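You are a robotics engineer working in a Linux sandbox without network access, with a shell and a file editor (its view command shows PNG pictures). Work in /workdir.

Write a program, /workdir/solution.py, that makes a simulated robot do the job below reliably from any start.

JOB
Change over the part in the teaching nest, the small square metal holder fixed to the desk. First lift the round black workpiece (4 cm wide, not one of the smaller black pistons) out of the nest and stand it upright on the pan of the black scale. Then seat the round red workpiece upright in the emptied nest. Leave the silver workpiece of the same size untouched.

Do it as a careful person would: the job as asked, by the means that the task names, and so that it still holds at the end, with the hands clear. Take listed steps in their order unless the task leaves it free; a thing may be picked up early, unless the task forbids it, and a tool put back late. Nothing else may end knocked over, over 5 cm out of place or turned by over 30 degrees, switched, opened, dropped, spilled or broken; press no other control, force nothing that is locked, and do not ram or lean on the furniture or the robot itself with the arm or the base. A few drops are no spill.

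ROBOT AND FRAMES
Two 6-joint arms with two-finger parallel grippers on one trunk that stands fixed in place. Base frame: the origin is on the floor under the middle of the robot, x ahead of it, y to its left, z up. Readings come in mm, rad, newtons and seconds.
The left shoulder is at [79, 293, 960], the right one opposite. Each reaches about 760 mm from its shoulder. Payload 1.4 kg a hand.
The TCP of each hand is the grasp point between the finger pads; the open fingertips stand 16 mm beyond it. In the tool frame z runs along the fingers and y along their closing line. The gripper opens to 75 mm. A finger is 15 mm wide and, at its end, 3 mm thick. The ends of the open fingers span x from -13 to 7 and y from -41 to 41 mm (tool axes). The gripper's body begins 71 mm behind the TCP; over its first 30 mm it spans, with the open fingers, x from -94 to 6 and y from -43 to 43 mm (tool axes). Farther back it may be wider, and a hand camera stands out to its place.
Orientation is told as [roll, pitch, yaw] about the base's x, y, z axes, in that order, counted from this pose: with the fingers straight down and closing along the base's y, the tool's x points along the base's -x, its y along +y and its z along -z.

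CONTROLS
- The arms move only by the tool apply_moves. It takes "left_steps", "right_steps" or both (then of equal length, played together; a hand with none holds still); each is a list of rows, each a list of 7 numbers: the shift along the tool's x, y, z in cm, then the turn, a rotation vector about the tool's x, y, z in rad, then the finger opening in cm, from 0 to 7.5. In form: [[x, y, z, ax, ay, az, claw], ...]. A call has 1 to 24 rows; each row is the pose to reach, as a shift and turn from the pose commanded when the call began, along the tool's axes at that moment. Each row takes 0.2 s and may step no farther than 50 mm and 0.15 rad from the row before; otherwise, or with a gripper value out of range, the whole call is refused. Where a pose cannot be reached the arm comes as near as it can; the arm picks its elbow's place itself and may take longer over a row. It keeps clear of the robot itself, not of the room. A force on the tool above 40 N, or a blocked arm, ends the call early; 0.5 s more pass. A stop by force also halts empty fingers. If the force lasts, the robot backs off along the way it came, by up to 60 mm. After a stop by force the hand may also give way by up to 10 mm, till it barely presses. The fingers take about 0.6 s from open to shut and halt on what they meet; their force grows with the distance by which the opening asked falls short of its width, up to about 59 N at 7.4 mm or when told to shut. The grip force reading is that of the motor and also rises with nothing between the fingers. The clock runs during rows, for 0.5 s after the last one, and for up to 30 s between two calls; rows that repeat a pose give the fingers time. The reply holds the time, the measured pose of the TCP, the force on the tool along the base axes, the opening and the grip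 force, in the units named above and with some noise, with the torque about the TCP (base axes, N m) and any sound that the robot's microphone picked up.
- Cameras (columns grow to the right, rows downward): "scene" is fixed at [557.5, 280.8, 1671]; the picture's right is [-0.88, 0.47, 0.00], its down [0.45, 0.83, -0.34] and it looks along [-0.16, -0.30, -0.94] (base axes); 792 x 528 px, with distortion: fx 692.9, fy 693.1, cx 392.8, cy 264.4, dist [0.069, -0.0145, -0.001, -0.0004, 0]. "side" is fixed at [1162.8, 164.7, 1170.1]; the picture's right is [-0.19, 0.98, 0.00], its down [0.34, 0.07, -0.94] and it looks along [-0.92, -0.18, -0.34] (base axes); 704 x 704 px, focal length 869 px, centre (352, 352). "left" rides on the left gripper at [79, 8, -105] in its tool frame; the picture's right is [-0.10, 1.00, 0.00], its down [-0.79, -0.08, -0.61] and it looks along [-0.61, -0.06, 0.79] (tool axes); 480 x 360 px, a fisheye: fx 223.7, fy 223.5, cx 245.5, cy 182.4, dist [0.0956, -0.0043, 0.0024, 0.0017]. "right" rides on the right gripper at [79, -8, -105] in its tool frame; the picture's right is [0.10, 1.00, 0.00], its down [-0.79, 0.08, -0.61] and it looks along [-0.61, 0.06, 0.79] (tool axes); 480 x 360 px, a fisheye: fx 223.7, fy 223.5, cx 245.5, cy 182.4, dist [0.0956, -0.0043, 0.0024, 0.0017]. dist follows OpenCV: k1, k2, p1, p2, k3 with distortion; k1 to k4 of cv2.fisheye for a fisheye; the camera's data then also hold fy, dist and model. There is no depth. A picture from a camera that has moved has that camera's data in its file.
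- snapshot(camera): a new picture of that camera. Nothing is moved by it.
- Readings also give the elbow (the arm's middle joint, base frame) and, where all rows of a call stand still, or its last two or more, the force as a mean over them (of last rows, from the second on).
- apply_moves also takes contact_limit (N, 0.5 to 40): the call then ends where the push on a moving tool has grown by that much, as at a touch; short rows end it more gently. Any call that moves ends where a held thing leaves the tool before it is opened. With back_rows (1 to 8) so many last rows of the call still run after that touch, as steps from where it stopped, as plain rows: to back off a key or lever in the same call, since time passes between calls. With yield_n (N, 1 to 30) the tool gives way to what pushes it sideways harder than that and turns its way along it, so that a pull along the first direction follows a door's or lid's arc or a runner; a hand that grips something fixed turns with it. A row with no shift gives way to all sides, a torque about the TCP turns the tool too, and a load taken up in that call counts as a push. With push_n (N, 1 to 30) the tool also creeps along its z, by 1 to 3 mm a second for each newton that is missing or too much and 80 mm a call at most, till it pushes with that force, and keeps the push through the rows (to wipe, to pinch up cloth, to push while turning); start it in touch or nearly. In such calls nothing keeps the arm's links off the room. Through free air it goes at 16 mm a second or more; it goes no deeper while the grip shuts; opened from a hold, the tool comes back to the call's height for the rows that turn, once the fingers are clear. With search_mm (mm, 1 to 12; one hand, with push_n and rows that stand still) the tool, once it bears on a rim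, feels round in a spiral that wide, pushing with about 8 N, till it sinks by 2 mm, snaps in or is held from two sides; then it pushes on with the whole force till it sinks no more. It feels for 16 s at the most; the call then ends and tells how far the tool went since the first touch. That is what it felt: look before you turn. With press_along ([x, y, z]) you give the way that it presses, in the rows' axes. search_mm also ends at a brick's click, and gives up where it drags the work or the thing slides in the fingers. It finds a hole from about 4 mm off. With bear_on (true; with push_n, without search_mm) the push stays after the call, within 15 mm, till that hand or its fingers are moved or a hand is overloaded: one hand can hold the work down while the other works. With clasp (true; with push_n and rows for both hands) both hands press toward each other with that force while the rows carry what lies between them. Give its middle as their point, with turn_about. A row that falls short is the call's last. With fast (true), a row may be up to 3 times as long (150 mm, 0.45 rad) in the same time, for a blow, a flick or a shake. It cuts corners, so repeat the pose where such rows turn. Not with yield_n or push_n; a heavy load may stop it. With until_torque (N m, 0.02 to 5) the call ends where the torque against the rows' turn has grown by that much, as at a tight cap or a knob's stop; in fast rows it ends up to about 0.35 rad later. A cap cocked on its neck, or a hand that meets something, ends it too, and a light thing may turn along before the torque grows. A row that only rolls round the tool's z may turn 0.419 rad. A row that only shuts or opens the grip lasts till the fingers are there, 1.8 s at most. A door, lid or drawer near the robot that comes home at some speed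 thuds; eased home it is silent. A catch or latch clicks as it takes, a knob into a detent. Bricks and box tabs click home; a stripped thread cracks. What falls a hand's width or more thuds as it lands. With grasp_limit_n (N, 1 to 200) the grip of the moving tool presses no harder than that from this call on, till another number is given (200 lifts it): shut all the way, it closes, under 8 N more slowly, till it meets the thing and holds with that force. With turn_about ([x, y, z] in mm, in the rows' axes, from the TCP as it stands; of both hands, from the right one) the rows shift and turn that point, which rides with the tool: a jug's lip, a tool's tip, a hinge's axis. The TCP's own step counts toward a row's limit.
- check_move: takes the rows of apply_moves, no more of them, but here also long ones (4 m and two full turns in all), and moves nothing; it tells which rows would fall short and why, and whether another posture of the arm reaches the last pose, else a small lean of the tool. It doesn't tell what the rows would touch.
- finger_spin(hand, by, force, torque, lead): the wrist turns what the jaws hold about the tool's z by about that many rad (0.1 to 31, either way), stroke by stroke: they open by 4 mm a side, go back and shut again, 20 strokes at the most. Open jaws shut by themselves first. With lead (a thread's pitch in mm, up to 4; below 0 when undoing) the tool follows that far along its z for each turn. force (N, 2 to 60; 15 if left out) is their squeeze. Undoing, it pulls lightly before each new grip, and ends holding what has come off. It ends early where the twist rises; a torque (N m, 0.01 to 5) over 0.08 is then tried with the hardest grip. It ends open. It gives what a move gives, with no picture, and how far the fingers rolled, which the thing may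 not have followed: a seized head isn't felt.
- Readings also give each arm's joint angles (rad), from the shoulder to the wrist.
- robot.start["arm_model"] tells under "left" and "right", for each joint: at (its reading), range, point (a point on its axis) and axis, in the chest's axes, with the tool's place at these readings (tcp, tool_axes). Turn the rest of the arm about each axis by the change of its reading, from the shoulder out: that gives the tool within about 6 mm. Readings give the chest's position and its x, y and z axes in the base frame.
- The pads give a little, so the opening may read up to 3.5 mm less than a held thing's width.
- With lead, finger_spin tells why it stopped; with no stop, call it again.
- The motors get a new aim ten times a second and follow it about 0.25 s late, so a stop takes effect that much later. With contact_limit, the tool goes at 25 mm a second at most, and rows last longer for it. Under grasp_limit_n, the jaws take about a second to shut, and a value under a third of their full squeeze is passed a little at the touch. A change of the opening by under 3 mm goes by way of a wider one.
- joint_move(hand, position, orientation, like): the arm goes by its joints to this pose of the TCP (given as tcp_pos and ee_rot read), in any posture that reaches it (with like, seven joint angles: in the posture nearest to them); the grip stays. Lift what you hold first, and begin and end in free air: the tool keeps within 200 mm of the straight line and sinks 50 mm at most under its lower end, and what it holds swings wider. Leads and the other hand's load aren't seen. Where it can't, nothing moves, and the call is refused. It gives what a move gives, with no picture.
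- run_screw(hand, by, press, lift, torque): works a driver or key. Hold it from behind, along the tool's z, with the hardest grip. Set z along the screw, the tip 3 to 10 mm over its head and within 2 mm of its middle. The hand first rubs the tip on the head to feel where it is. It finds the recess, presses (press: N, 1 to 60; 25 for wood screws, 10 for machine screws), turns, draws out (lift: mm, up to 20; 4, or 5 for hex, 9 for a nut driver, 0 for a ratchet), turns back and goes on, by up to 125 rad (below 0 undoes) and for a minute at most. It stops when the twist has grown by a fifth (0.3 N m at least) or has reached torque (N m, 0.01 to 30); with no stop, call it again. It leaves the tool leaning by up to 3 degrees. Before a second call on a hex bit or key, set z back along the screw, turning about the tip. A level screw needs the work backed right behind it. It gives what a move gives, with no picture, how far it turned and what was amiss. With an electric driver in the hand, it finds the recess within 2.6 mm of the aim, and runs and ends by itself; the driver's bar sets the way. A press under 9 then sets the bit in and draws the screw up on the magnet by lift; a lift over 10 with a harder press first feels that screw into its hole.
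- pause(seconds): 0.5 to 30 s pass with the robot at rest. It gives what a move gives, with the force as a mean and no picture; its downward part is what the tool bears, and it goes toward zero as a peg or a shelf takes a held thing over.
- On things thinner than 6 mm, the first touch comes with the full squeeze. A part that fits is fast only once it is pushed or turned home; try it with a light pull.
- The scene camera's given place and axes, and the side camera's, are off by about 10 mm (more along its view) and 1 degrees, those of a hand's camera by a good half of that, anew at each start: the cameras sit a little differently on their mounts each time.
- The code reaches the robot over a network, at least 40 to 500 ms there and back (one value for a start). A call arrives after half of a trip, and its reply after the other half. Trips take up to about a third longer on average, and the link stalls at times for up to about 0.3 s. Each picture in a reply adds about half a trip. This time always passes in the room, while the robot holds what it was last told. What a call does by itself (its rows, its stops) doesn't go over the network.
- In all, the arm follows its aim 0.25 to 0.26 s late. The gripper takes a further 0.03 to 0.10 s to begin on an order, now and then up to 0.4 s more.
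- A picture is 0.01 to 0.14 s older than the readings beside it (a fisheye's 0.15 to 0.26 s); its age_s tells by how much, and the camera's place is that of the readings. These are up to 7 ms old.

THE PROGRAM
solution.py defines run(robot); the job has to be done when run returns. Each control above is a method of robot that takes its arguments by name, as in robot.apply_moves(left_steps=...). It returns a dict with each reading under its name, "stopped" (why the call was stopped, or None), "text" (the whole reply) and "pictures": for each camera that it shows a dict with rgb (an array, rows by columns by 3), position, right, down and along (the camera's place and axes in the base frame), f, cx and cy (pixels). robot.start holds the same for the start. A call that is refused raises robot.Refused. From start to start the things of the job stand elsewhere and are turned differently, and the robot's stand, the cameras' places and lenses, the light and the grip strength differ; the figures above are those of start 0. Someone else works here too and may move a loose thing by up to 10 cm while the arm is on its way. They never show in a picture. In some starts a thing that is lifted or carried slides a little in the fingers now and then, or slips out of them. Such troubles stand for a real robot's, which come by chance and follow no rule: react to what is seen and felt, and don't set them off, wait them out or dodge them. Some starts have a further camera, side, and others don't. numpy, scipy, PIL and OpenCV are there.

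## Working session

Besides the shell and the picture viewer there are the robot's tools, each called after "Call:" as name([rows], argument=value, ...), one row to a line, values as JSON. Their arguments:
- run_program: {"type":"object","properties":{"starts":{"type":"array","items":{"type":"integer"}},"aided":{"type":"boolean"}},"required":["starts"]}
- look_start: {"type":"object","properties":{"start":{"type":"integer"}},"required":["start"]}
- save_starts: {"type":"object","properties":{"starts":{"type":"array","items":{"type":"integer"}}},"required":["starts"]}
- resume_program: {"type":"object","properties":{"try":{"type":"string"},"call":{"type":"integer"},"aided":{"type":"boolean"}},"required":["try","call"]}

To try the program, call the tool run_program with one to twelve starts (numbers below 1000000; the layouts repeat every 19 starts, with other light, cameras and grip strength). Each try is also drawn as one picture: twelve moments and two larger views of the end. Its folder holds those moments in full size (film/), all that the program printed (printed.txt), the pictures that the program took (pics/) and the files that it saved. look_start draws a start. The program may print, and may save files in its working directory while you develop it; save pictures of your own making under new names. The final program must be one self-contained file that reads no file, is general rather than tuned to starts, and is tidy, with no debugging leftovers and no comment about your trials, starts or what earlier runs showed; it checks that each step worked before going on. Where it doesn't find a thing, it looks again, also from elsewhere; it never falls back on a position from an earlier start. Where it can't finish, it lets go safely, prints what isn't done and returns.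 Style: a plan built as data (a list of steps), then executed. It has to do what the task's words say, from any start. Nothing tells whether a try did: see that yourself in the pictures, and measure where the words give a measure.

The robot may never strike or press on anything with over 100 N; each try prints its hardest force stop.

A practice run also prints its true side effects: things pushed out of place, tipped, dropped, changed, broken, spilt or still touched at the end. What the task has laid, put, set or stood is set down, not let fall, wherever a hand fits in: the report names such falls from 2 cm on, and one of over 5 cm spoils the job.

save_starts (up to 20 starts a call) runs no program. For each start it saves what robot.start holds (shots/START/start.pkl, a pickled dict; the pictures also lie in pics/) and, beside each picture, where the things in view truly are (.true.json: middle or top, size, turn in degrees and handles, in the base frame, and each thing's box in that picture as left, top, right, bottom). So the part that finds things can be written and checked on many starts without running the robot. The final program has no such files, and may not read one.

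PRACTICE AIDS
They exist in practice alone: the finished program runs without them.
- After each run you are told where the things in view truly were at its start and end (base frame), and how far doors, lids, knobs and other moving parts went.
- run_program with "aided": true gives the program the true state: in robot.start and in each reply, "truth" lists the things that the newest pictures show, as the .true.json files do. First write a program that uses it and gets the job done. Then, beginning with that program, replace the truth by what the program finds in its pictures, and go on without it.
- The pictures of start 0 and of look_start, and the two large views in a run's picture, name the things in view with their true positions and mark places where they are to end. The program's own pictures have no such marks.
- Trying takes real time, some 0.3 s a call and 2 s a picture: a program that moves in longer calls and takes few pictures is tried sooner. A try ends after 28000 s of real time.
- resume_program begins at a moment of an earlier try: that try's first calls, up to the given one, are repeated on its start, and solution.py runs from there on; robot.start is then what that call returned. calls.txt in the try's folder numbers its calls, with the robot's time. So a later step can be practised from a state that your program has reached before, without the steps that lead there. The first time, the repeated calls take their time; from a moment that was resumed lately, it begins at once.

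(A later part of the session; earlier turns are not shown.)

```bash
cd /workdir; ls; wc -l src/*; cat build.sh; cat src/0_head.py src/a_geometry.py
```

```text
__pycache__
brief.py
build.sh
cal2.py
calls.py
cam.py
clean.py
dev.py
dev0.py
exp1.py
fing.py
fitnest.py
fric.py
head_explore.py
kin.py
leads.py
lib.py
nestcal.py
pics
recorder.py
runs
shots
solution.py
src
start0
summ.py
t_hand.py
t_scene.py
v.py
   28 src/0_head.py
  196 src/a_geometry.py
  282 src/b_things.py
  298 src/c_arm.py
  284 src/d_job.py
 1088 total
#!/bin/bash
cd /workdir; cat src/*.py > clean.py
if [ "$1" = clean ]; then cp clean.py solution.py; else cat clean.py recorder.py "$@" > solution.py; fi
python -m py_compile solution.py && wc -l solution.py
"""Change over the part in the teaching nest: black workpiece to the scale, red one into the nest.

The fixed camera says roughly where things are. Each hand then steers by its own camera: the outline
of the fingers gives the camera's mount, and the outlines of the things give the hand's true pose.
Lengths are in mm and angles in rad, in the base frame unless told otherwise.
"""
import cv2
import numpy as np
from scipy import ndimage
from scipy.spatial.transform import Rotation

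UP = np.array([0.0, 0.0, 1.0])
FINGERS_DOWN = np.diag([-1.0, 1.0, -1.0])
TIP = np.array([7.0, 0.0, 16.0])  # between the fingers' lowest corners, in the tool frame
DESK = 750.0                      # nominal height; the hand cameras measure against it
TRAVEL = DESK + 105.0             # empty fingers pass over everything at this height
RADIUS = 20.0                     # of the workpieces
CLEAR_EDGE = 8.0                  # step in grey levels at which an edge is half trusted
MAP_STEP = 2.0
MAP = np.stack(np.meshgrid(np.arange(220, 960, MAP_STEP), np.arange(-520, 540, MAP_STEP), indexing="ij"), -1)


class Trouble(Exception):
    """A step did not come out as it should."""


# ---------------------------------------------------------------- geometry and edge fitting

def turn(vector):
    return Rotation.from_rotvec(vector).as_matrix()


def turn_vector(matrix):
    return Rotation.from_matrix(matrix).as_rotvec()


def heading(yaw):
    return np.array([np.cos(yaw), np.sin(yaw), 0.0])


def tool_axes(roll_pitch_yaw):
    return Rotation.from_euler("xyz", roll_pitch_yaw).as_matrix() @ FINGERS_DOWN


def leaning(yaw, lean):
    """Tool axes with a level closing line and the fingers leant forward from straight down."""
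    return tool_axes([0.0, -lean, yaw])


def yaw_and_lean(axes):
    return np.arctan2(-axes[0, 1], axes[1, 1]), np.arctan2(-axes[2, 0], -axes[2, 2])


def line(a, b, count):
    """Evenly spaced points between two corners, without the corners themselves."""
    a, b = np.asarray(a, float), np.asarray(b, float)
    return a + np.outer((np.arange(count) + 1.0) / (count + 1), b - a)


def arc(radius, z, begin=0.0, end=2 * np.pi, count=24):
    angle = np.linspace(begin, end, count)
    return np.c_[radius * np.cos(angle), radius * np.sin(angle), np.full(count, float(z))]


def sample(image, pixels):
    """Bilinear look-up at an array of (column, row) places."""
    flat = np.float32(pixels).reshape(len(pixels), -1, 2)
    values = cv2.remap(image, flat, None, cv2.INTER_LINEAR, borderMode=cv2.BORDER_REPLICATE)
    return values.reshape(pixels.shape[:-1] + image.shape[2:])


class Picture:
    """A picture with its lens and its camera's given place."""

    def __init__(self, data):
        self.rgb = np.float32(data["rgb"])
        self.size = np.array(self.rgb.shape[1::-1])
        self.position = np.array(data["position"], float)
        self.axes = Rotation.from_matrix(np.array([data["right"], data["down"], data["along"]]).T).as_matrix()
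        self.focal = np.array([data["f"], data.get("fy", data["f"])])
        self.centre = np.array([data["cx"], data["cy"]])
        self.dist = np.array(data.get("dist", np.zeros(5)), float)
        self.fisheye = data.get("model") == "fisheye"
        self.rgb *= 200.0 / np.percentile(self.rgb.reshape(-1, 3), 93, axis=0).astype(np.float32)
        self.grey = self.rgb.mean(axis=2)
        self.bright = self.rgb.max(axis=2)
        self.darkness = -self.grey
        red, green, blue = np.moveaxis(self.rgb, 2, 0)
        self.unredness = np.minimum(np.maximum(green, blue) + np.abs(green - blue) - red, 0)
        self.red_as_dark = 0.6 * green + 1.5 * self.unredness
        self.shades = 120 * np.log(self.grey + 15)  # brings out black on black

    def pixels(self, seen):
        """Pixels of points given in the camera's own frame."""
        k = self.dist
        if self.fisheye:
            off = np.hypot(seen[..., 0], seen[..., 1]) + 1e-9
            angle = np.arctan2(off, seen[..., 2])
            bent = angle * np.polyval([k[3], k[2], k[1], k[0], 1.0], angle ** 2)
            return seen[..., :2] * (bent / off)[..., None] * self.focal + self.centre
        depth = np.maximum(seen[..., 2], 1.0)
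        x, y = np.clip(seen[..., 0] / depth, -1.2, 1.2), np.clip(seen[..., 1] / depth, -1.2, 1.2)
        r2 = x * x + y * y
        gain = 1 + r2 * (k[0] + r2 * (k[1] + r2 * k[4]))
        return np.stack([x * gain + 2 * k[2] * x * y + k[3] * (r2 + 2 * x * x),
                         y * gain + 2 * k[3] * x * y + k[2] * (r2 + 2 * y * y)], -1) * self.focal + self.centre


class View:
    """A picture as taken from a certain pose, with the pixels that the hand leaves free."""

    def __init__(self, picture, eye=None, axes=None, free=None):
        self.picture = picture
        self.eye = picture.position if eye is None else eye
        self.axes = picture.axes if axes is None else axes
        self.free = free

    def project(self, points):
        return self.picture.pixels((np.asarray(points, float) - self.eye) @ self.axes)

    def shows(self, pixels):
        inside = np.all((pixels > 3) & (pixels < self.picture.size - 4), axis=-1)
        return inside if self.free is None else inside & (sample(self.free, pixels) > 0.5)

    def from_above(self, image, z):
        """The image as a map of the level plane at this height, and which cells of it are seen."""
        pixels = self.project(np.dstack([MAP, np.full(MAP.shape[:2], z)]))
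        return sample(image, pixels), self.shows(pixels)


class Edges:
    """Chains of points along a thing's edges, as they fall in a picture.

    Each chain is (pixels, image, inside, visible). With a pixel as inside, the image has to
    brighten away from that pixel; with None, a step of either sign counts.
    """

    def __init__(self, chains):
        self.chains = chains
        self.pixels = np.vstack([chain[0] for chain in chains])

    def profiles(self, offsets):
        """Normals, visibility, and the edge strength at the offsets along each normal."""
        normals, visible, strength = [], [], []
        for pixels, image, inside, seen in self.chains:
            normal = np.gradient(pixels, axis=0)[:, ::-1] * [1, -1]
            normal /= np.linalg.norm(normal, axis=1, keepdims=True) + 1e-9
            if inside is not None:
                normal *= np.sign(np.sum(normal * (pixels - inside), axis=1, keepdims=True))
            at = pixels[:, None] + offsets(normal)
            step = sample(image, at + 0.7 * normal[:, None]) - sample(image, at - 0.7 * normal[:, None])
            step = ndimage.gaussian_filter1d(step, 1.0, axis=0, mode="nearest")
            normals.append(normal)
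            visible.append(np.broadcast_to(seen, len(pixels)))
            strength.append(np.abs(step) if inside is None else np.maximum(step, 0))
        return np.vstack(normals), np.concatenate(visible), np.vstack(strength)

    def best_shift(self, reach):
        """The shift in the picture that lays the chains best on its edges, and its score."""
        span = np.arange(-reach, reach + 0.1, 1.0)
        shifts = np.stack(np.meshgrid(span, span), -1).reshape(-1, 2)
        _, visible, strength = self.profiles(lambda normal: shifts[None])
        if visible.sum() < 10:
            return np.zeros(2), 0.0
        score = (strength / (strength + CLEAR_EDGE))[visible].mean(axis=0)
        return shifts[score.argmax()], score.max()

    def nearest(self, spread):
        """For each point: its normal, the distance along it to an edge, and the trust in that."""
        span = np.arange(-2.5 * spread - 1, 2.5 * spread + 1.1, 0.25)
        normals, visible, strength = self.profiles(lambda normal: span[None, :, None] * normal[:, None])
        strength = ndimage.gaussian_filter1d(strength, 1.5, axis=1, mode="nearest")
        before, here, after = strength[:, :-2], strength[:, 1:-1], strength[:, 2:]
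        worth = ((here > before) & (here >= after)) * here ** 2 / (here ** 2 + CLEAR_EDGE ** 2)
        pick = (np.arange(len(here)), np.argmax(worth * np.exp(-0.5 * (span[1:-1] / spread) ** 2), axis=1))
        bend = np.minimum(before[pick] - 2 * here[pick] + after[pick], -1e-6)
        distance = span[1:-1][pick[1]] + 0.125 * np.clip((before[pick] - after[pick]) / bend, -1, 1)
        return normals, distance, worth[pick] * visible, visible

    def agreement(self):
        """The share of the visible points that lie on an edge of the picture."""
        _, distance, trust, visible = self.nearest(0.8)
        return np.sum(trust * np.exp(-0.5 * (distance / 0.8) ** 2)) / max(visible.sum(), 20)


def slopes(draw, values, spread):
    """How the drawn pixels move with each value, per unit of that value's spread."""
    base = draw(values, False).pixels
    return np.stack([(draw(values + 0.01 * change, False).pixels - base) / 0.01 if change.any() else 0 * base
                     for change in np.diag(spread)], -1)


def fit_edges(draw, guess, spread, reach=0, variants=((),)):
    """Adjust the values that draw() takes till its edges lie on those of the picture.

    spread is how far each value may be off. With a reach in pixels, the edges are first sought that
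    far around, from the guess as changed by each variant: (index, change) pairs.
    Returns the values and the share of the visible edges that found their match.
    """
    guess, spread = np.array(guess, float), np.array(spread, float)
    starts = []
    for variant in variants:
        values, score = guess.copy(), 0.0
        for index, change in variant:
            values[index] += change
        for span in (reach, 4) if reach else ():
            shift, score = draw(values, True).best_shift(span)
            rows = slopes(draw, values, spread)
            rows, wanted = rows.reshape(-1, len(values)), np.tile(shift, len(rows))
            values += spread * np.linalg.solve(rows.T @ rows + np.eye(len(values)) * 30, rows.T @ wanted)
        starts.append((score, values))
    results = []
    for _, values in sorted(starts, key=lambda start: -start[0])[:3]:
        for width in (2.0, 1.5, 1.2, 1.0, 0.8, 0.8):
            normals, distance, trust, _ = draw(values, True).nearest(width)
            rows = np.einsum("nk,nkv->nv", normals, slopes(draw, values, spread))
            change = np.zeros(len(values))
            for _ in range(4):
                weight = trust / (1 + ((distance - rows @ change) / (0.5 * width)) ** 2) / (0.6 * width) ** 2
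                change = np.linalg.solve(rows.T @ (rows * weight[:, None]) + np.eye(len(values)),
                                         rows.T @ (weight * distance) - (values - guess) / (spread + 1e-12))
            values = values + spread * change
        results.append((values, draw(values, True).agreement()))
    return max(results, key=lambda result: result[1])
```

```bash
cd /workdir; cat src/b_things.py
```

```text
# ---------------------------------------------------------------- the things and their outlines

class Thing:
    """A rigid thing. Its place is a short list of values, which frame() turns into origin and axes."""

    name = ""
    base = DESK
    loose = True
    place = None

    def frame(self, place=None):
        x, y, yaw = self.place if place is None else place
        return np.array([x, y, self.base]), turn(yaw * UP)

    def local(self, points):
        origin, axes = self.frame()
        return (points - origin) @ axes

    def bears(self, spots):
        """Whether these x, y lie over the thing."""
        origin, axes = self.frame()
        return np.all(np.abs((spots - origin[:2]) @ axes[:2, :2]) < self.HALF, axis=-1)


def behind_boxes(points, eye, boxes):
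    hidden = np.zeros(len(points), bool)
    ray = eye - points + 1e-9
    for low, high in boxes:
        a, b = (np.add(low, 0.3) - points) / ray, (np.subtract(high, 0.3) - points) / ray
        hidden |= np.maximum(np.minimum(a, b).max(axis=1), 0) < np.minimum(np.maximum(a, b).min(axis=1), 1)
    return hidden


class Nest(Thing):
    """A tray on a post and a foot plate. The origin is the middle of its floor; it is open toward -x."""

    name = "nest"
    base = DESK + 38.0
    loose = False
    HALF = 27.0
    WALL = 9.8
    TRAY = (-26.3, 29.4, 30.0, 25.6, -11.0)  # front, back, half width, half inner width, underside
    PLATE = (29.2, 39.8, -34.6)              # half length, half width, top

    def outline(self, eye, picture):
        """Chains of (points, image, a point on the side where the image is darker or None)."""
        front, back, y, inner, under = self.TRAY
        px, py, top = self.PLATE
        h, dark, light = self.WALL, picture.grey, picture.darkness
        aslant = eye[2] < 1.2 * np.hypot(eye[0], eye[1])  # from above the metal may glare
        edges = [((front, -y, under), (front, y, under), 20, light, (front, 0, -4)),
                 ((front, -inner, 0), (front, inner, 0), 20, light, (front, 0, -4)),
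                 ((back, -y, h), (back, y, h), 8, dark, None)]
        for s in (-1, 1):
            edges += [((front, s * y, under), (back, s * y, under), 10, dark, None),
                      ((front, s * y, h), (back, s * y, h), 10, dark, None),
                      ((front, s * inner, h), (inner, s * inner, h), 10, dark, None),
                      ((front, s * y, under), (front, s * y, h), 6, dark, None),
                      ((back, s * y, under), (back, s * y, h), 6, dark, None),
                      ((front, s * inner, 0), (front, s * inner, h), 5, light, (front, s * y, h / 2)),
                      ((s * px, -py, top), (s * px, py, top), 26, dark, (0, 0, top)),
                      ((-px, s * py, top), (px, s * py, top), 18, dark, (0, 0, top))]
        return [(line(a, b, count), image, inside if aslant else None) for a, b, count, image, inside in edges]

    def hides(self, points, eye, own):
        front, back, y, inner, under = self.TRAY
        return behind_boxes(points, eye, [
            ((front, -y, under), (back, y, 0)), ((inner, -y, -1), (back, y, self.WALL)),
            ((front, inner, -1), (back, y, self.WALL)), ((front, -y, -1), (back, -inner, self.WALL)),
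            ((-12, -12, -38), (12, 12, under))])

    def seat(self):
        return self.frame()[0]

    def seats(self, piece):
        return np.all(np.abs(self.local(piece.foot())) < [7, 7, 3])


class Scale(Thing):
    """A flat black slab. The origin is on the desk under its middle; the display is toward -x."""

    name = "scale"
    HALF = np.array([109.7, 85.3])
    HEIGHT = 18.0
    PAN = np.array([18.0, 0.0, HEIGHT])
    PAN_HALF = 70.0

    def outline(self, eye, picture):
        chains = []
        for out in np.array([(1, 0), (-1, 0), (0, 1), (0, -1)]):
            middle, along = out * self.HALF, out[::-1] * (self.HALF - 20)
            z = 2.5 if (eye[:2] - middle) @ out > 0 else 16.5
            chains.append((line((*(middle - along), z), (*(middle + along), z), 28), picture.grey, (0, 0, 16.5)))
        return chains

    def hides(self, points, eye, own):
        return behind_boxes(points, eye, [] if own else [((*-self.HALF, 0), (*self.HALF, self.HEIGHT))])

    def seat(self):
        origin, axes = self.frame()
        return origin + axes @ self.PAN

    def at_corner(self, point):
        return np.abs(np.abs(self.local(point)[:2]) - self.HALF + RADIUS).max() < 14

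    def seats(self, piece):
        return np.abs((self.local(piece.place[:3]) - self.PAN)[:2]).max() < self.PAN_HALF - RADIUS


class Piece(Thing):
    """A round workpiece. Its place is its middle and the x and y of the turn that tilts it."""

    def __init__(self, colour, height):
        self.name, self.colour, self.height = colour + " workpiece", colour, height
        self.on_scale = False
        self.delivered = False

    def frame(self, place=None):
        place = self.place if place is None else place
        return np.array(place[:3]), turn([place[3], place[4], 0.0])

    def put(self, middle, axis):
        side = np.cross(UP, axis)
        angle = np.arctan2(np.linalg.norm(side), axis[2])
        self.place = np.r_[middle, side[:2] * angle / (np.linalg.norm(side) + 1e-9)]

    def foot(self):
        return self.place[:3] - self.height / 2 * UP

    def outline(self, eye, picture):
        half, r = self.height / 2 - 0.3, RADIUS - 0.3
        toward = np.arctan2(eye[1], eye[0])
        wide = np.arccos(min(0.98, RADIUS / (np.hypot(eye[0], eye[1]) + 1e-9)))
        near, far = (toward - wide, toward + wide), (toward + wide, toward - wide + 2 * np.pi)
        chains = [arc(r, s * half, *(far if s * eye[2] > half else near)) for s in (-1, 1)]
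        chains += [line(RADIUS * heading(a) - half * UP, RADIUS * heading(a) + half * UP, 10) for a in near]
        if self.colour == "black" and self.on_scale:
            return [(points, picture.shades, None) for points in chains]
        return [(points, picture.red_as_dark if self.colour == "red" else picture.bright, (0, 0, 0)) for points in chains]

    def hides(self, points, eye, own):
        if own:
            return np.zeros(len(points), bool)
        ray = (eye - points) / np.linalg.norm(eye - points, axis=1, keepdims=True)
        way = points + np.arange(0, 200, 2.0)[:, None, None] * ray
        return np.any((np.hypot(way[..., 0], way[..., 1]) < RADIUS + 1.5)
                      & (np.abs(way[..., 2]) < self.height / 2 + 1.5), axis=0)


def draw_things(view, places, blockers=None):
    """The edges of things at the given places. With blockers, hidden points are marked so."""
    chains = []
    for thing, place in places.items():
        origin, axes = thing.frame(place)
        outline = thing.outline((view.eye - origin) @ axes, view.picture)
        points = origin + np.vstack([chain[0] for chain in outline]) @ axes.T
        pixels = view.project(points)
        if blockers is None:
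            chains.append((pixels, None, None, None))
            continue
        visible = view.shows(pixels)
        for other in {*places, *blockers}:
            at, turned = other.frame(places.get(other))
            visible &= ~other.hides((points - at) @ turned, (view.eye - at) @ turned, other is thing)
        ends = np.cumsum([len(chain[0]) for chain in outline])[:-1]
        for (_, image, inside), part, seen in zip(outline, np.split(pixels, ends), np.split(visible, ends)):
            long_enough = np.linalg.norm(np.diff(part, axis=0), axis=1).sum() > 0.25 * len(part)
            chains.append((part, image, None if inside is None else view.project(origin + axes @ inside),
                           seen & long_enough))
    return Edges(chains)


def fit_thing(view, thing, guess, spread, blockers=(), reach=0, variants=((),)):
    return fit_edges(lambda place, full: draw_things(view, {thing: place}, blockers if full else None),
                     guess, spread, reach, variants)


# ---------------------------------------------------------------- searching a whole picture

def slope_field(view, image, z, soft=CLEAR_EDGE):
    """Map of the way the image brightens, as complex numbers x + iy of size up to 1."""
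    plan, seen = view.from_above(image, z)
    slope = 2 * (ndimage.gaussian_filter(plan, 0.8, order=(1, 0)) + 1j * ndimage.gaussian_filter(plan, 0.8, order=(0, 1)))
    return slope / (np.abs(slope) + soft) * seen


def match(field, points, ways):
    """For each cell: how well the field around it points the given ways at the given points."""
    half = int(np.abs(points).max() / MAP_STEP) + 2
    kernel = np.zeros((2 * half + 1, 2 * half + 1), complex)
    np.add.at(kernel, tuple(np.int32(np.round([points.real / MAP_STEP, points.imag / MAP_STEP])) + half), ways)
    return sum(cv2.filter2D(np.float32(part(field)), -1, np.float32(part(kernel)), borderType=cv2.BORDER_CONSTANT)
               for part in (np.real, np.imag)) / len(points)


def peaks(score, count):
    cells = np.argwhere((score == ndimage.maximum_filter(score, 15)) & (score > 0.05))
    return [MAP[tuple(cell)] for cell in sorted(cells, key=lambda cell: -score[tuple(cell)])[:count]]


def patch(view, image, origin, axes, xs, ys, z):
    points = np.stack(np.meshgrid(np.linspace(*xs, 12), np.linspace(*ys, 12), [z]), -1).reshape(-1, 3)
    return sample(image, view.project(origin + points @ axes.T))


def seek_scale(view, scale):
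    """The place of the dark slab of the scale's size with a green display, or None."""
    picture, (x, y) = view.picture, scale.HALF
    field = slope_field(view, picture.grey, DESK + scale.HEIGHT)
    field = ndimage.gaussian_filter(field, 1.0)
    run = np.linspace(-0.8, 0.8, 40)
    points = np.r_[x + 1j * y * run, -x + 1j * y * run, x * run + 1j * y, x * run - 1j * y]
    ways = np.repeat([1, -1, 1j, -1j], len(run))
    yaws = np.radians(np.arange(-90, 90, 3))
    scores = np.array([match(field, points * np.exp(1j * yaw), ways * np.exp(1j * yaw)) for yaw in yaws])
    green = picture.rgb[..., 1] - picture.rgb[..., ::2].mean(axis=2)
    found = []
    for spot in peaks(scores.max(axis=0), 5):
        cell = np.int32(np.round((spot - MAP[0, 0]) / MAP_STEP))
        place, score = fit_thing(view, scale, [*spot, yaws[scores[:, cell[0], cell[1]].argmax()]], [5, 5, 0.05])
        frame = scale.frame(place)
        if np.percentile(patch(view, picture.grey, *frame, (-100, 100), (-75, 75), scale.HEIGHT), 30) > 80:
            continue
        near, far = (np.median(patch(view, green, *frame, xs, (-25, 25), scale.HEIGHT)) for xs in ((-95, -78), (78, 95)))
        place[2] += np.pi * (far > near)
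        found.append((scores[:, cell[0], cell[1]].max(), abs(near - far), place))
    found = [entry for entry in found if entry[0] > 0.35 and entry[1] > 3]
    return max(found, key=lambda entry: entry[0])[2] if found else None


def looks_like(view, piece, place):
    """Whether the picture has a blot of the piece's colour and size at that place."""
    middle = view.project(place[:3])
    rim = draw_things(view, {piece: place}).pixels - middle
    inner, outer = middle + np.vstack([0.3 * rim, 0.7 * rim]), middle + 1.35 * rim
    if view.shows(middle + rim).mean() < 0.7:
        return False
    unred, bright = (sample(image, inner[view.shows(inner)]) for image in (view.picture.unredness, view.picture.bright))
    if piece.colour == "red":
        return np.percentile(unred, 85) < -22 and np.percentile(sample(view.picture.unredness, outer), 50) > -22
    return np.percentile(bright, 80) < 125 and np.median(unred) > -15


def seek_piece(view, piece, floor, area=True, blockers=()):
    """Places where the piece may stand upright at this height, each with its score; best first."""
    ring = np.exp(1j * np.linspace(0, 2 * np.pi, 64, endpoint=False))
    picture, z = view.picture, floor + 0.75 * piece.height
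    if piece.colour == "black" and piece.on_scale:
        roundness = match(slope_field(view, picture.shades, z) ** 2, RADIUS * ring, ring ** 2)
    else:
        image = picture.unredness if piece.colour == "red" else picture.bright
        roundness = match(slope_field(view, image, z), (RADIUS + 1) * ring, ring)
    found = []
    for spot in peaks(ndimage.gaussian_filter(roundness, 1.0) * area, 8):
        guess = np.array([*spot, floor + piece.height / 2, 0, 0])
        reach = int(np.clip(0.4 * np.ptp(draw_things(view, {piece: guess}).pixels[:, 0]), 4, 30))
        place, score = fit_thing(view, piece, guess, [15, 15, 0, 0, 0], blockers, reach)
        if looks_like(view, piece, place):
            found.append((place, score))
    return sorted(found, key=lambda entry: -entry[1])


def seek_nest(view, nest, black):
    """The places of the nest and of the black piece in it, or None."""
    found = []
    for black.place, round_score in seek_piece(view, black, nest.base)[:3]:
        turns = [((2, yaw),) for yaw in np.radians(np.arange(-40, 41, 10))]
        place, score = fit_thing(view, nest, [*black.place[:2], 0], [6, 6, 0.5], [black], 6, turns)
        found.append((round_score, score, place, black.place))
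    black.place = None
    found = [entry for entry in found if entry[0] > 0.45 and entry[1] > 0.3]
    return max(found, key=lambda entry: entry[0] + entry[1])[2:] if found else None


def clutter_map(view, spot):
    """For each cell of the map, from 0 to 1: how unlike the bare desk around that spot it looks."""
    plan, seen = view.from_above(view.picture.grey, DESK + 15)
    bare = np.percentile(plan[seen & (np.linalg.norm(MAP - spot, axis=-1) < 150)], 65)
    edges = np.abs(slope_field(view, view.picture.grey, DESK + 15)) > 0.5
    return np.float32(ndimage.binary_closing(edges | (seen & (plan < 0.7 * bare)), iterations=3))
```

```bash
cd /workdir; cat src/c_arm.py
```

```text
# ---------------------------------------------------------------- one arm with its camera

class Arm:
    """Moves one hand by the true pose of its fingertips, as far as its camera has shown it."""

    # Edges of a finger as its camera sees them: two ends (x, y beyond the pad, z) and a count of points.
    FINGER_EDGES = [((7, 2.85, 15), (7, 7.05, -8), 14), ((7, -0.1, 15.5), (-5, 0.15, 16), 5),
                    ((-5, 0.15, 16), (-25, 0.75, -5), 12), ((7, 0.3, 16), (7, 2.3, 16), 4)]
    FINGER_BLOCKS = [[(7, 0, 16), (7, 3, 16), (-5, 0, 16), (-25, 0.7, -5), (7, 7, -8), (7, 0, -8)],
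                     [(7, 7, -8), (7, 0, -8), (-25, 0.7, -5), (7, 28, -45), (-60, 1, -40), (7, 28, -65), (-60, 1, -65)]]
    LEVER = 250.0  # mm that count as much as a rad
    GAIN = 0.65    # share of a miss that one step corrects

    def __init__(self, robot, side):
        self.robot, self.side, self.sign = robot, side, 1 if side == "left" else -1
        self.reading = robot.start
        self.model = {key: np.array(value, float) for key, value in robot.start["arm_model"][side].items()}
        self.chest = np.array(robot.start["chest position"])
        self.shoulder = self.chest + self.model["point"][0]
        self.command = self.read_pose()
        self.opening = 75.0
        self.error = np.zeros(6)  # true pose less read pose: shift in the base frame, turn in the tool frame
        self.mount = None         # the camera's true place and axes in the tool frame
        self.load = None          # the held piece
        self.hold = None          # its place in the tool frame, with its axis pointing down
        self.parked = False

    # -- poses

    def read_pose(self):
        return np.array(self.reading[self.side + "_tcp_pos"]), tool_axes(self.reading[self.side + "_ee_rot"])

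    def gap(self):
        return self.reading[self.side + "_finger_gap"]

    def pose(self, error=None):
        """The true place of the fingertips and the tool's true axes."""
        error = self.error if error is None else error
        tcp, axes = self.read_pose()
        axes = axes @ turn(error[3:])
        return tcp + error[:3] + axes @ TIP, axes

    def as_read(self, tip, axes):
        return tip - axes @ TIP - self.error[:3], axes @ turn(-self.error[3:])

    def bearing(self, point):
        return np.arctan2(point[1] - self.shoulder[1], point[0] - self.shoulder[0])

    def distance(self, point):
        return np.linalg.norm(point[:2] - self.shoulder[:2])

    # -- reach

    def chain(self, angles):
        """The TCP, the tool's axes and the Jacobian at these joint angles."""
        rotation, shift, points, axes = np.eye(3), self.chest, [], []
        turns = turn(self.model["axis"] * (angles - self.model["at"])[:, None])
        for point, axis, step in zip(self.model["point"], self.model["axis"], turns):
            points.append(shift + rotation @ point)
            axes.append(rotation @ axis)
            shift, rotation = shift + rotation @ (point - step @ point), rotation @ step
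        tcp = shift + rotation @ self.model["tcp"]
        return tcp, rotation @ self.model["tool_axes"].T, np.c_[np.cross(axes, tcp - points), self.LEVER * np.array(axes)].T

    def reaches(self, tip, axes, bend):
        """Whether the arm takes this pose clear of its joints' ends, the elbow bent by this much at least."""
        tcp, axes = self.as_read(tip, axes)
        low, high = self.model["range"].T
        low, high = np.minimum(low + 0.08, high), np.maximum(high - 0.08, low)
        low[3] = bend
        angles = np.array([-self.sign * self.bearing(tip), 0.9, 0.0, 1.4, 0.0, 1.57, 0.0])
        for _ in range(25):
            at, turned, jacobian = self.chain(angles)
            miss = np.r_[tcp - at, self.LEVER * turn_vector(axes @ turned.T)]
            if np.linalg.norm(miss) < 0.3:
                return True
            step = np.linalg.solve(jacobian.T @ jacobian + 25 * np.eye(7), jacobian.T @ miss)
            angles = np.clip(angles + step * min(1.0, 0.5 / np.abs(step).max()), low, high)
        return False

    def lean_to_reach(self, tip, yaw, wish, bend=0.55):
        """The lean nearest to the wished one at which the fingertips get there."""
        for lean in sorted([wish, *np.radians(np.arange(0, 72))], key=lambda lean: abs(lean - wish)):
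            if self.reaches(tip, leaning(yaw, lean), bend):
                return lean
        raise Trouble(f"the {self.side} hand can't reach {np.round(tip)}")

    # -- moving

    def send(self, poses, **options):
        """Play rows that end at these read poses."""
        tcp, axes = self.command
        rows = [[float(value) for value in (*(axes.T @ (at - tcp) / 10), *turn_vector(axes.T @ turned), self.opening / 10)]
                for at, turned in poses]
        self.parked = False
        self.reading = self.robot.apply_moves(**{self.side + "_steps": rows}, **options)
        self.command = poses[-1]
        if self.reading["stopped"] or "out of reach" in self.reading["text"]:
            self.command = self.read_pose()
        if self.reading["stopped"]:
            raise Trouble(f"the {self.side} hand was stopped: {self.reading['stopped']}")

    def sweep(self, tcp, axes, speed):
        """Take the command along a straight line, easing in and out. speed is in mm a row."""
        begin, turned = self.command
        twist = turn_vector(turned.T @ axes)
        count = int(max(np.linalg.norm(tcp - begin) / speed, np.linalg.norm(twist) / 0.07)) + 2
        poses = [(begin + share * (tcp - begin), turned @ turn(share * twist))
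                 for share in np.sin(np.pi / 2 * np.arange(1, count + 1) / count) ** 2]
        for first in range(0, count, 24):
            self.send(poses[first:first + 24])

    def glide(self, tip, axes=None, speed=20.0):
        """Go through free air; friction leaves the fingertips up to a centimetre off."""
        self.sweep(*self.as_read(tip, self.pose()[1] if axes is None else axes), speed)

    def nudge(self, shift, axes):
        """Add a small shift to the command by small turns of the joints; the tool's axes may float a little."""
        jacobian = self.chain(np.array(self.reading[self.side + "_joint angles"]))[2]
        jacobian = jacobian[:, np.ptp(self.model["range"], axis=1) > 0]
        weights = np.repeat([1.0, 0.25], 3)
        rows = jacobian * weights[:, None]
        wanted = weights * np.r_[shift, self.GAIN * self.LEVER * turn_vector(axes @ self.pose()[1].T)]
        step = jacobian @ np.linalg.solve(rows.T @ rows + 35 ** 2 * np.eye(rows.shape[1]), rows.T @ wanted)
        self.sweep(self.command[0] + step[:3], turn(step[3:] / self.LEVER) @ self.command[1], 5.0)

    def steer(self, tip, axes, within=1.2, stride=14.0):
        """Bring the fingertips to a near place in small steps, leading the command against friction.

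        Where something holds the hand up before it is there, the pressing is taken back and it returns False.
        """
        for _ in range(12):
            miss = tip - self.pose()[0]
            if np.all(np.abs(miss) < within):
                break
            if np.any(np.abs(self.command[0] - self.read_pose()[0] - 10 * UP) > [14, 14, 34]):
                self.sweep(self.read_pose()[0] - 4 * UP, self.as_read(tip, axes)[1], 10.0)
                return False
            step = self.GAIN * miss
            step[2] = max(step[2] + np.clip(0.4 * miss[2], -0.6, 1.5), -stride)
            self.nudge(step, axes)
        return True

    def touch_down(self, tip, axes):
        """Sink toward that place, and up to 8 mm past it, till the hand is borne."""
        slack = 0.0
        for _ in range(25):
            miss = tip - self.pose()[0]
            if miss[2] > 8 or slack > (4 if miss[2] > -2 else 18):
                return
            self.nudge([*(self.GAIN * miss[:2] * (slack < 4)), -2.5], axes)
            sunk = tip[2] - miss[2] - self.pose()[0][2]
            slack = 0.0 if sunk > 1.5 else slack + 2.5 - max(sunk, 0)

    def rise_to(self, height):
        """Lift the fingertips to about this height, drawing back a little so that the elbow stays bent."""
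        for _ in range(3):
            tip, axes = self.pose()
            if tip[2] > height - 8:
                return
            yaw, lean = yaw_and_lean(axes)
            above = tip + (height + 12 - tip[2]) * (UP - 0.2 * heading(yaw))
            above[2] = max(above[2], tip[2] + self.command[0][2] - self.read_pose()[0][2] + 12)
            self.glide(above, leaning(yaw, self.lean_to_reach(above, yaw, lean)), 10.0)
        raise Trouble(f"the {self.side} hand doesn't come up")

    def set_opening(self, opening):
        self.opening = opening
        self.send([self.command] * 2)
        if self.gap() < opening - 2:  # fingers that spread against something would wedge the hand
            self.opening = max(self.gap() - 3.5, 0.0)
            self.send([self.command] * 2)

    def settle(self):
        for _ in range(6):
            before = self.read_pose()[0]
            self.reading = self.robot.pause(seconds=0.5)
            if np.linalg.norm(self.read_pose()[0] - before) < 0.6:
                return

    def park(self):
        """Draw the hand back beside the trunk, out of the fixed camera's way."""
        if self.parked:
            return
        self.rise_to(TRAVEL)
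        home = np.array([250.0, self.sign * 330.0, DESK + 240]), leaning(0, 0)
        self.sweep(*home, 28.0)
        try:  # joint_move takes a pose in the base frame, so the command is known exactly afterwards
            self.reading = self.robot.joint_move(hand=self.side, position=home[0].tolist(), orientation=[0, 0, 0])
            self.command = home
        except self.robot.Refused:
            self.command = self.read_pose()
        self.parked = True

    # -- seeing

    def snapshot(self):
        self.settle()
        return Picture(self.robot.snapshot(camera=self.side)["pictures"][self.side])

    def finger_points(self, points, gap):
        return [(np.array(points) + [0, gap / 2, 0]) * [1, side, 1] for side in (-1, 1)]

    def fit_mount(self, shots):
        """The camera's mount from (picture, gap) pairs that show the fingers, and the fit's score."""
        tcp, axes = self.read_pose()
        place, looks = (shots[-1][0].position - tcp) @ axes, axes.T @ shots[-1][0].axes

        def draw(values, full):
            chains = []
            for picture, gap in shots:
                view = View(picture, values[:3], turn(values[3:]) @ looks)
                for a, b, count in self.FINGER_EDGES:
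                    for begin, end, inside in self.finger_points([a, b, (2, 2, 2)], gap):
                        chains.append((view.project(line(begin, end, count)), picture.bright, view.project(inside), True))
            return Edges(chains)

        depths = [tuple(enumerate(depth * looks[:, 2])) for depth in (-14, -7, 0, 7, 14)]
        values, _ = fit_edges(draw, [*place, 0, 0, 0], [8, 8, 8, 0, 0, 0], 32, depths)
        values, score = fit_edges(draw, values, [6, 6, 6, 0.008, 0.008, 0.008])
        return (values[:3], turn(values[3:]) @ looks), score

    def learn_mount(self):
        """Look at the fingers against the bright desk, wide and narrow."""
        for x, y in ((400, 300), (400, 200), (440, 380), (440, 100)):
            if self.mount is not None:
                return
            self.opening = 75.0
            self.glide(np.array([x, self.sign * y, DESK + 130.0]), leaning(0, 0))
            shots = [(self.snapshot(), self.gap())]
            self.set_opening(40.0)
            mount, score = self.fit_mount(shots + [(self.snapshot(), self.gap())])
            self.mount = mount if score > 0.75 else None
        if self.mount is None:
            raise Trouble(f"the {self.side} camera doesn't show the fingers")

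    def free_pixels(self, picture, with_load=True):
        view, covered = View(picture, *self.mount), np.zeros(picture.grey.shape, np.uint8)
        for block in self.FINGER_BLOCKS:
            for corners in self.finger_points(block, self.gap()):
                cv2.fillConvexPoly(covered, cv2.convexHull(np.int32(np.round(view.project(corners)))), 1)
        if self.load and with_load:
            cv2.fillConvexPoly(covered, cv2.convexHull(np.int32(draw_things(view, {self.load: self.hold}).pixels)), 1)
        rows, columns = np.indices(covered.shape)
        covered[(rows > view.project([7, 0, -52])[1])
                | (np.hypot(columns - picture.centre[0], rows - picture.centre[1]) > 1.13 * picture.focal[0])] = 1
        return np.float32(cv2.dilate(covered, np.ones((7, 7), np.uint8)) == 0)

    def view(self, picture, error=None, free=None):
        tip, axes = self.pose(error)
        return View(picture, tip + axes @ (self.mount[0] - TIP), axes @ self.mount[1],
                    self.free_pixels(picture) if free is None else free)

    def measure(self, picture, spreads, doubt, reach, blockers=(), least=0.4):
        """Fit the hand's true pose and the things' places to a picture; keep them if every thing fits.

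        spreads tells for each thing how far its place may be off, doubt (mm, rad) the same for the hand.
        """
        free, things = self.free_pixels(picture), list(spreads)
        ends = np.cumsum([6] + [len(thing.place) for thing in things])[:-1]

        def draw(values, full):
            error, *places = np.split(values, ends)
            return draw_things(self.view(picture, error, free), dict(zip(things, places)), blockers if full else None)

        spread = np.concatenate([np.repeat(doubt, 3), *spreads.values()])
        sight = things[0].frame()[0] - self.view(picture, free=free).eye
        sight *= doubt[0] / np.linalg.norm(sight)
        moved = (0, 1, 2)
        if all(thing.loose for thing in things):
            spread[:2], spread[6:8], moved, sight = 0, doubt[0], (6, 7, 2), sight * [-1, -1, 1]
        variants = [(*zip(moved, near * sight), *enumerate(roll * doubt[1] * self.mount[1][:, 2], 3))
                    for near in (-1.2, 0, 1.2) for roll in (-1, 0, 1)]
        values, _ = fit_edges(draw, np.concatenate([self.error] + [thing.place for thing in things]),
                              spread, reach, variants)
        error, *places = np.split(values, ends)
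        view, before = self.view(picture, error, free), [thing.place for thing in things]
        for thing, place in zip(things, places):
            thing.place = place
        self.scores = [draw_things(view, {thing: thing.place}, [*things, *blockers]).agreement() for thing in things]
        if (min(self.scores) >= least and abs(error[2]) < 30
                and all(looks_like(view, thing, thing.place) for thing in things if isinstance(thing, Piece))):
            self.error = error
            return True
        for thing, place in zip(things, before):
            thing.place = place
        return False

    def see_load(self, picture):
        """Follow the held piece where it has slid in the fingers."""
        view = View(picture, *self.mount, self.free_pixels(picture, False))
        turns = [((4, angle),) for angle in (0, -0.25, 0.25)]
        hold, score = fit_thing(view, self.load, self.hold, [4, 1, 4, 0.05, 0.15], reach=14, variants=turns)
        self.load_score = score
        if score > 0.55:
            self.hold = hold
```

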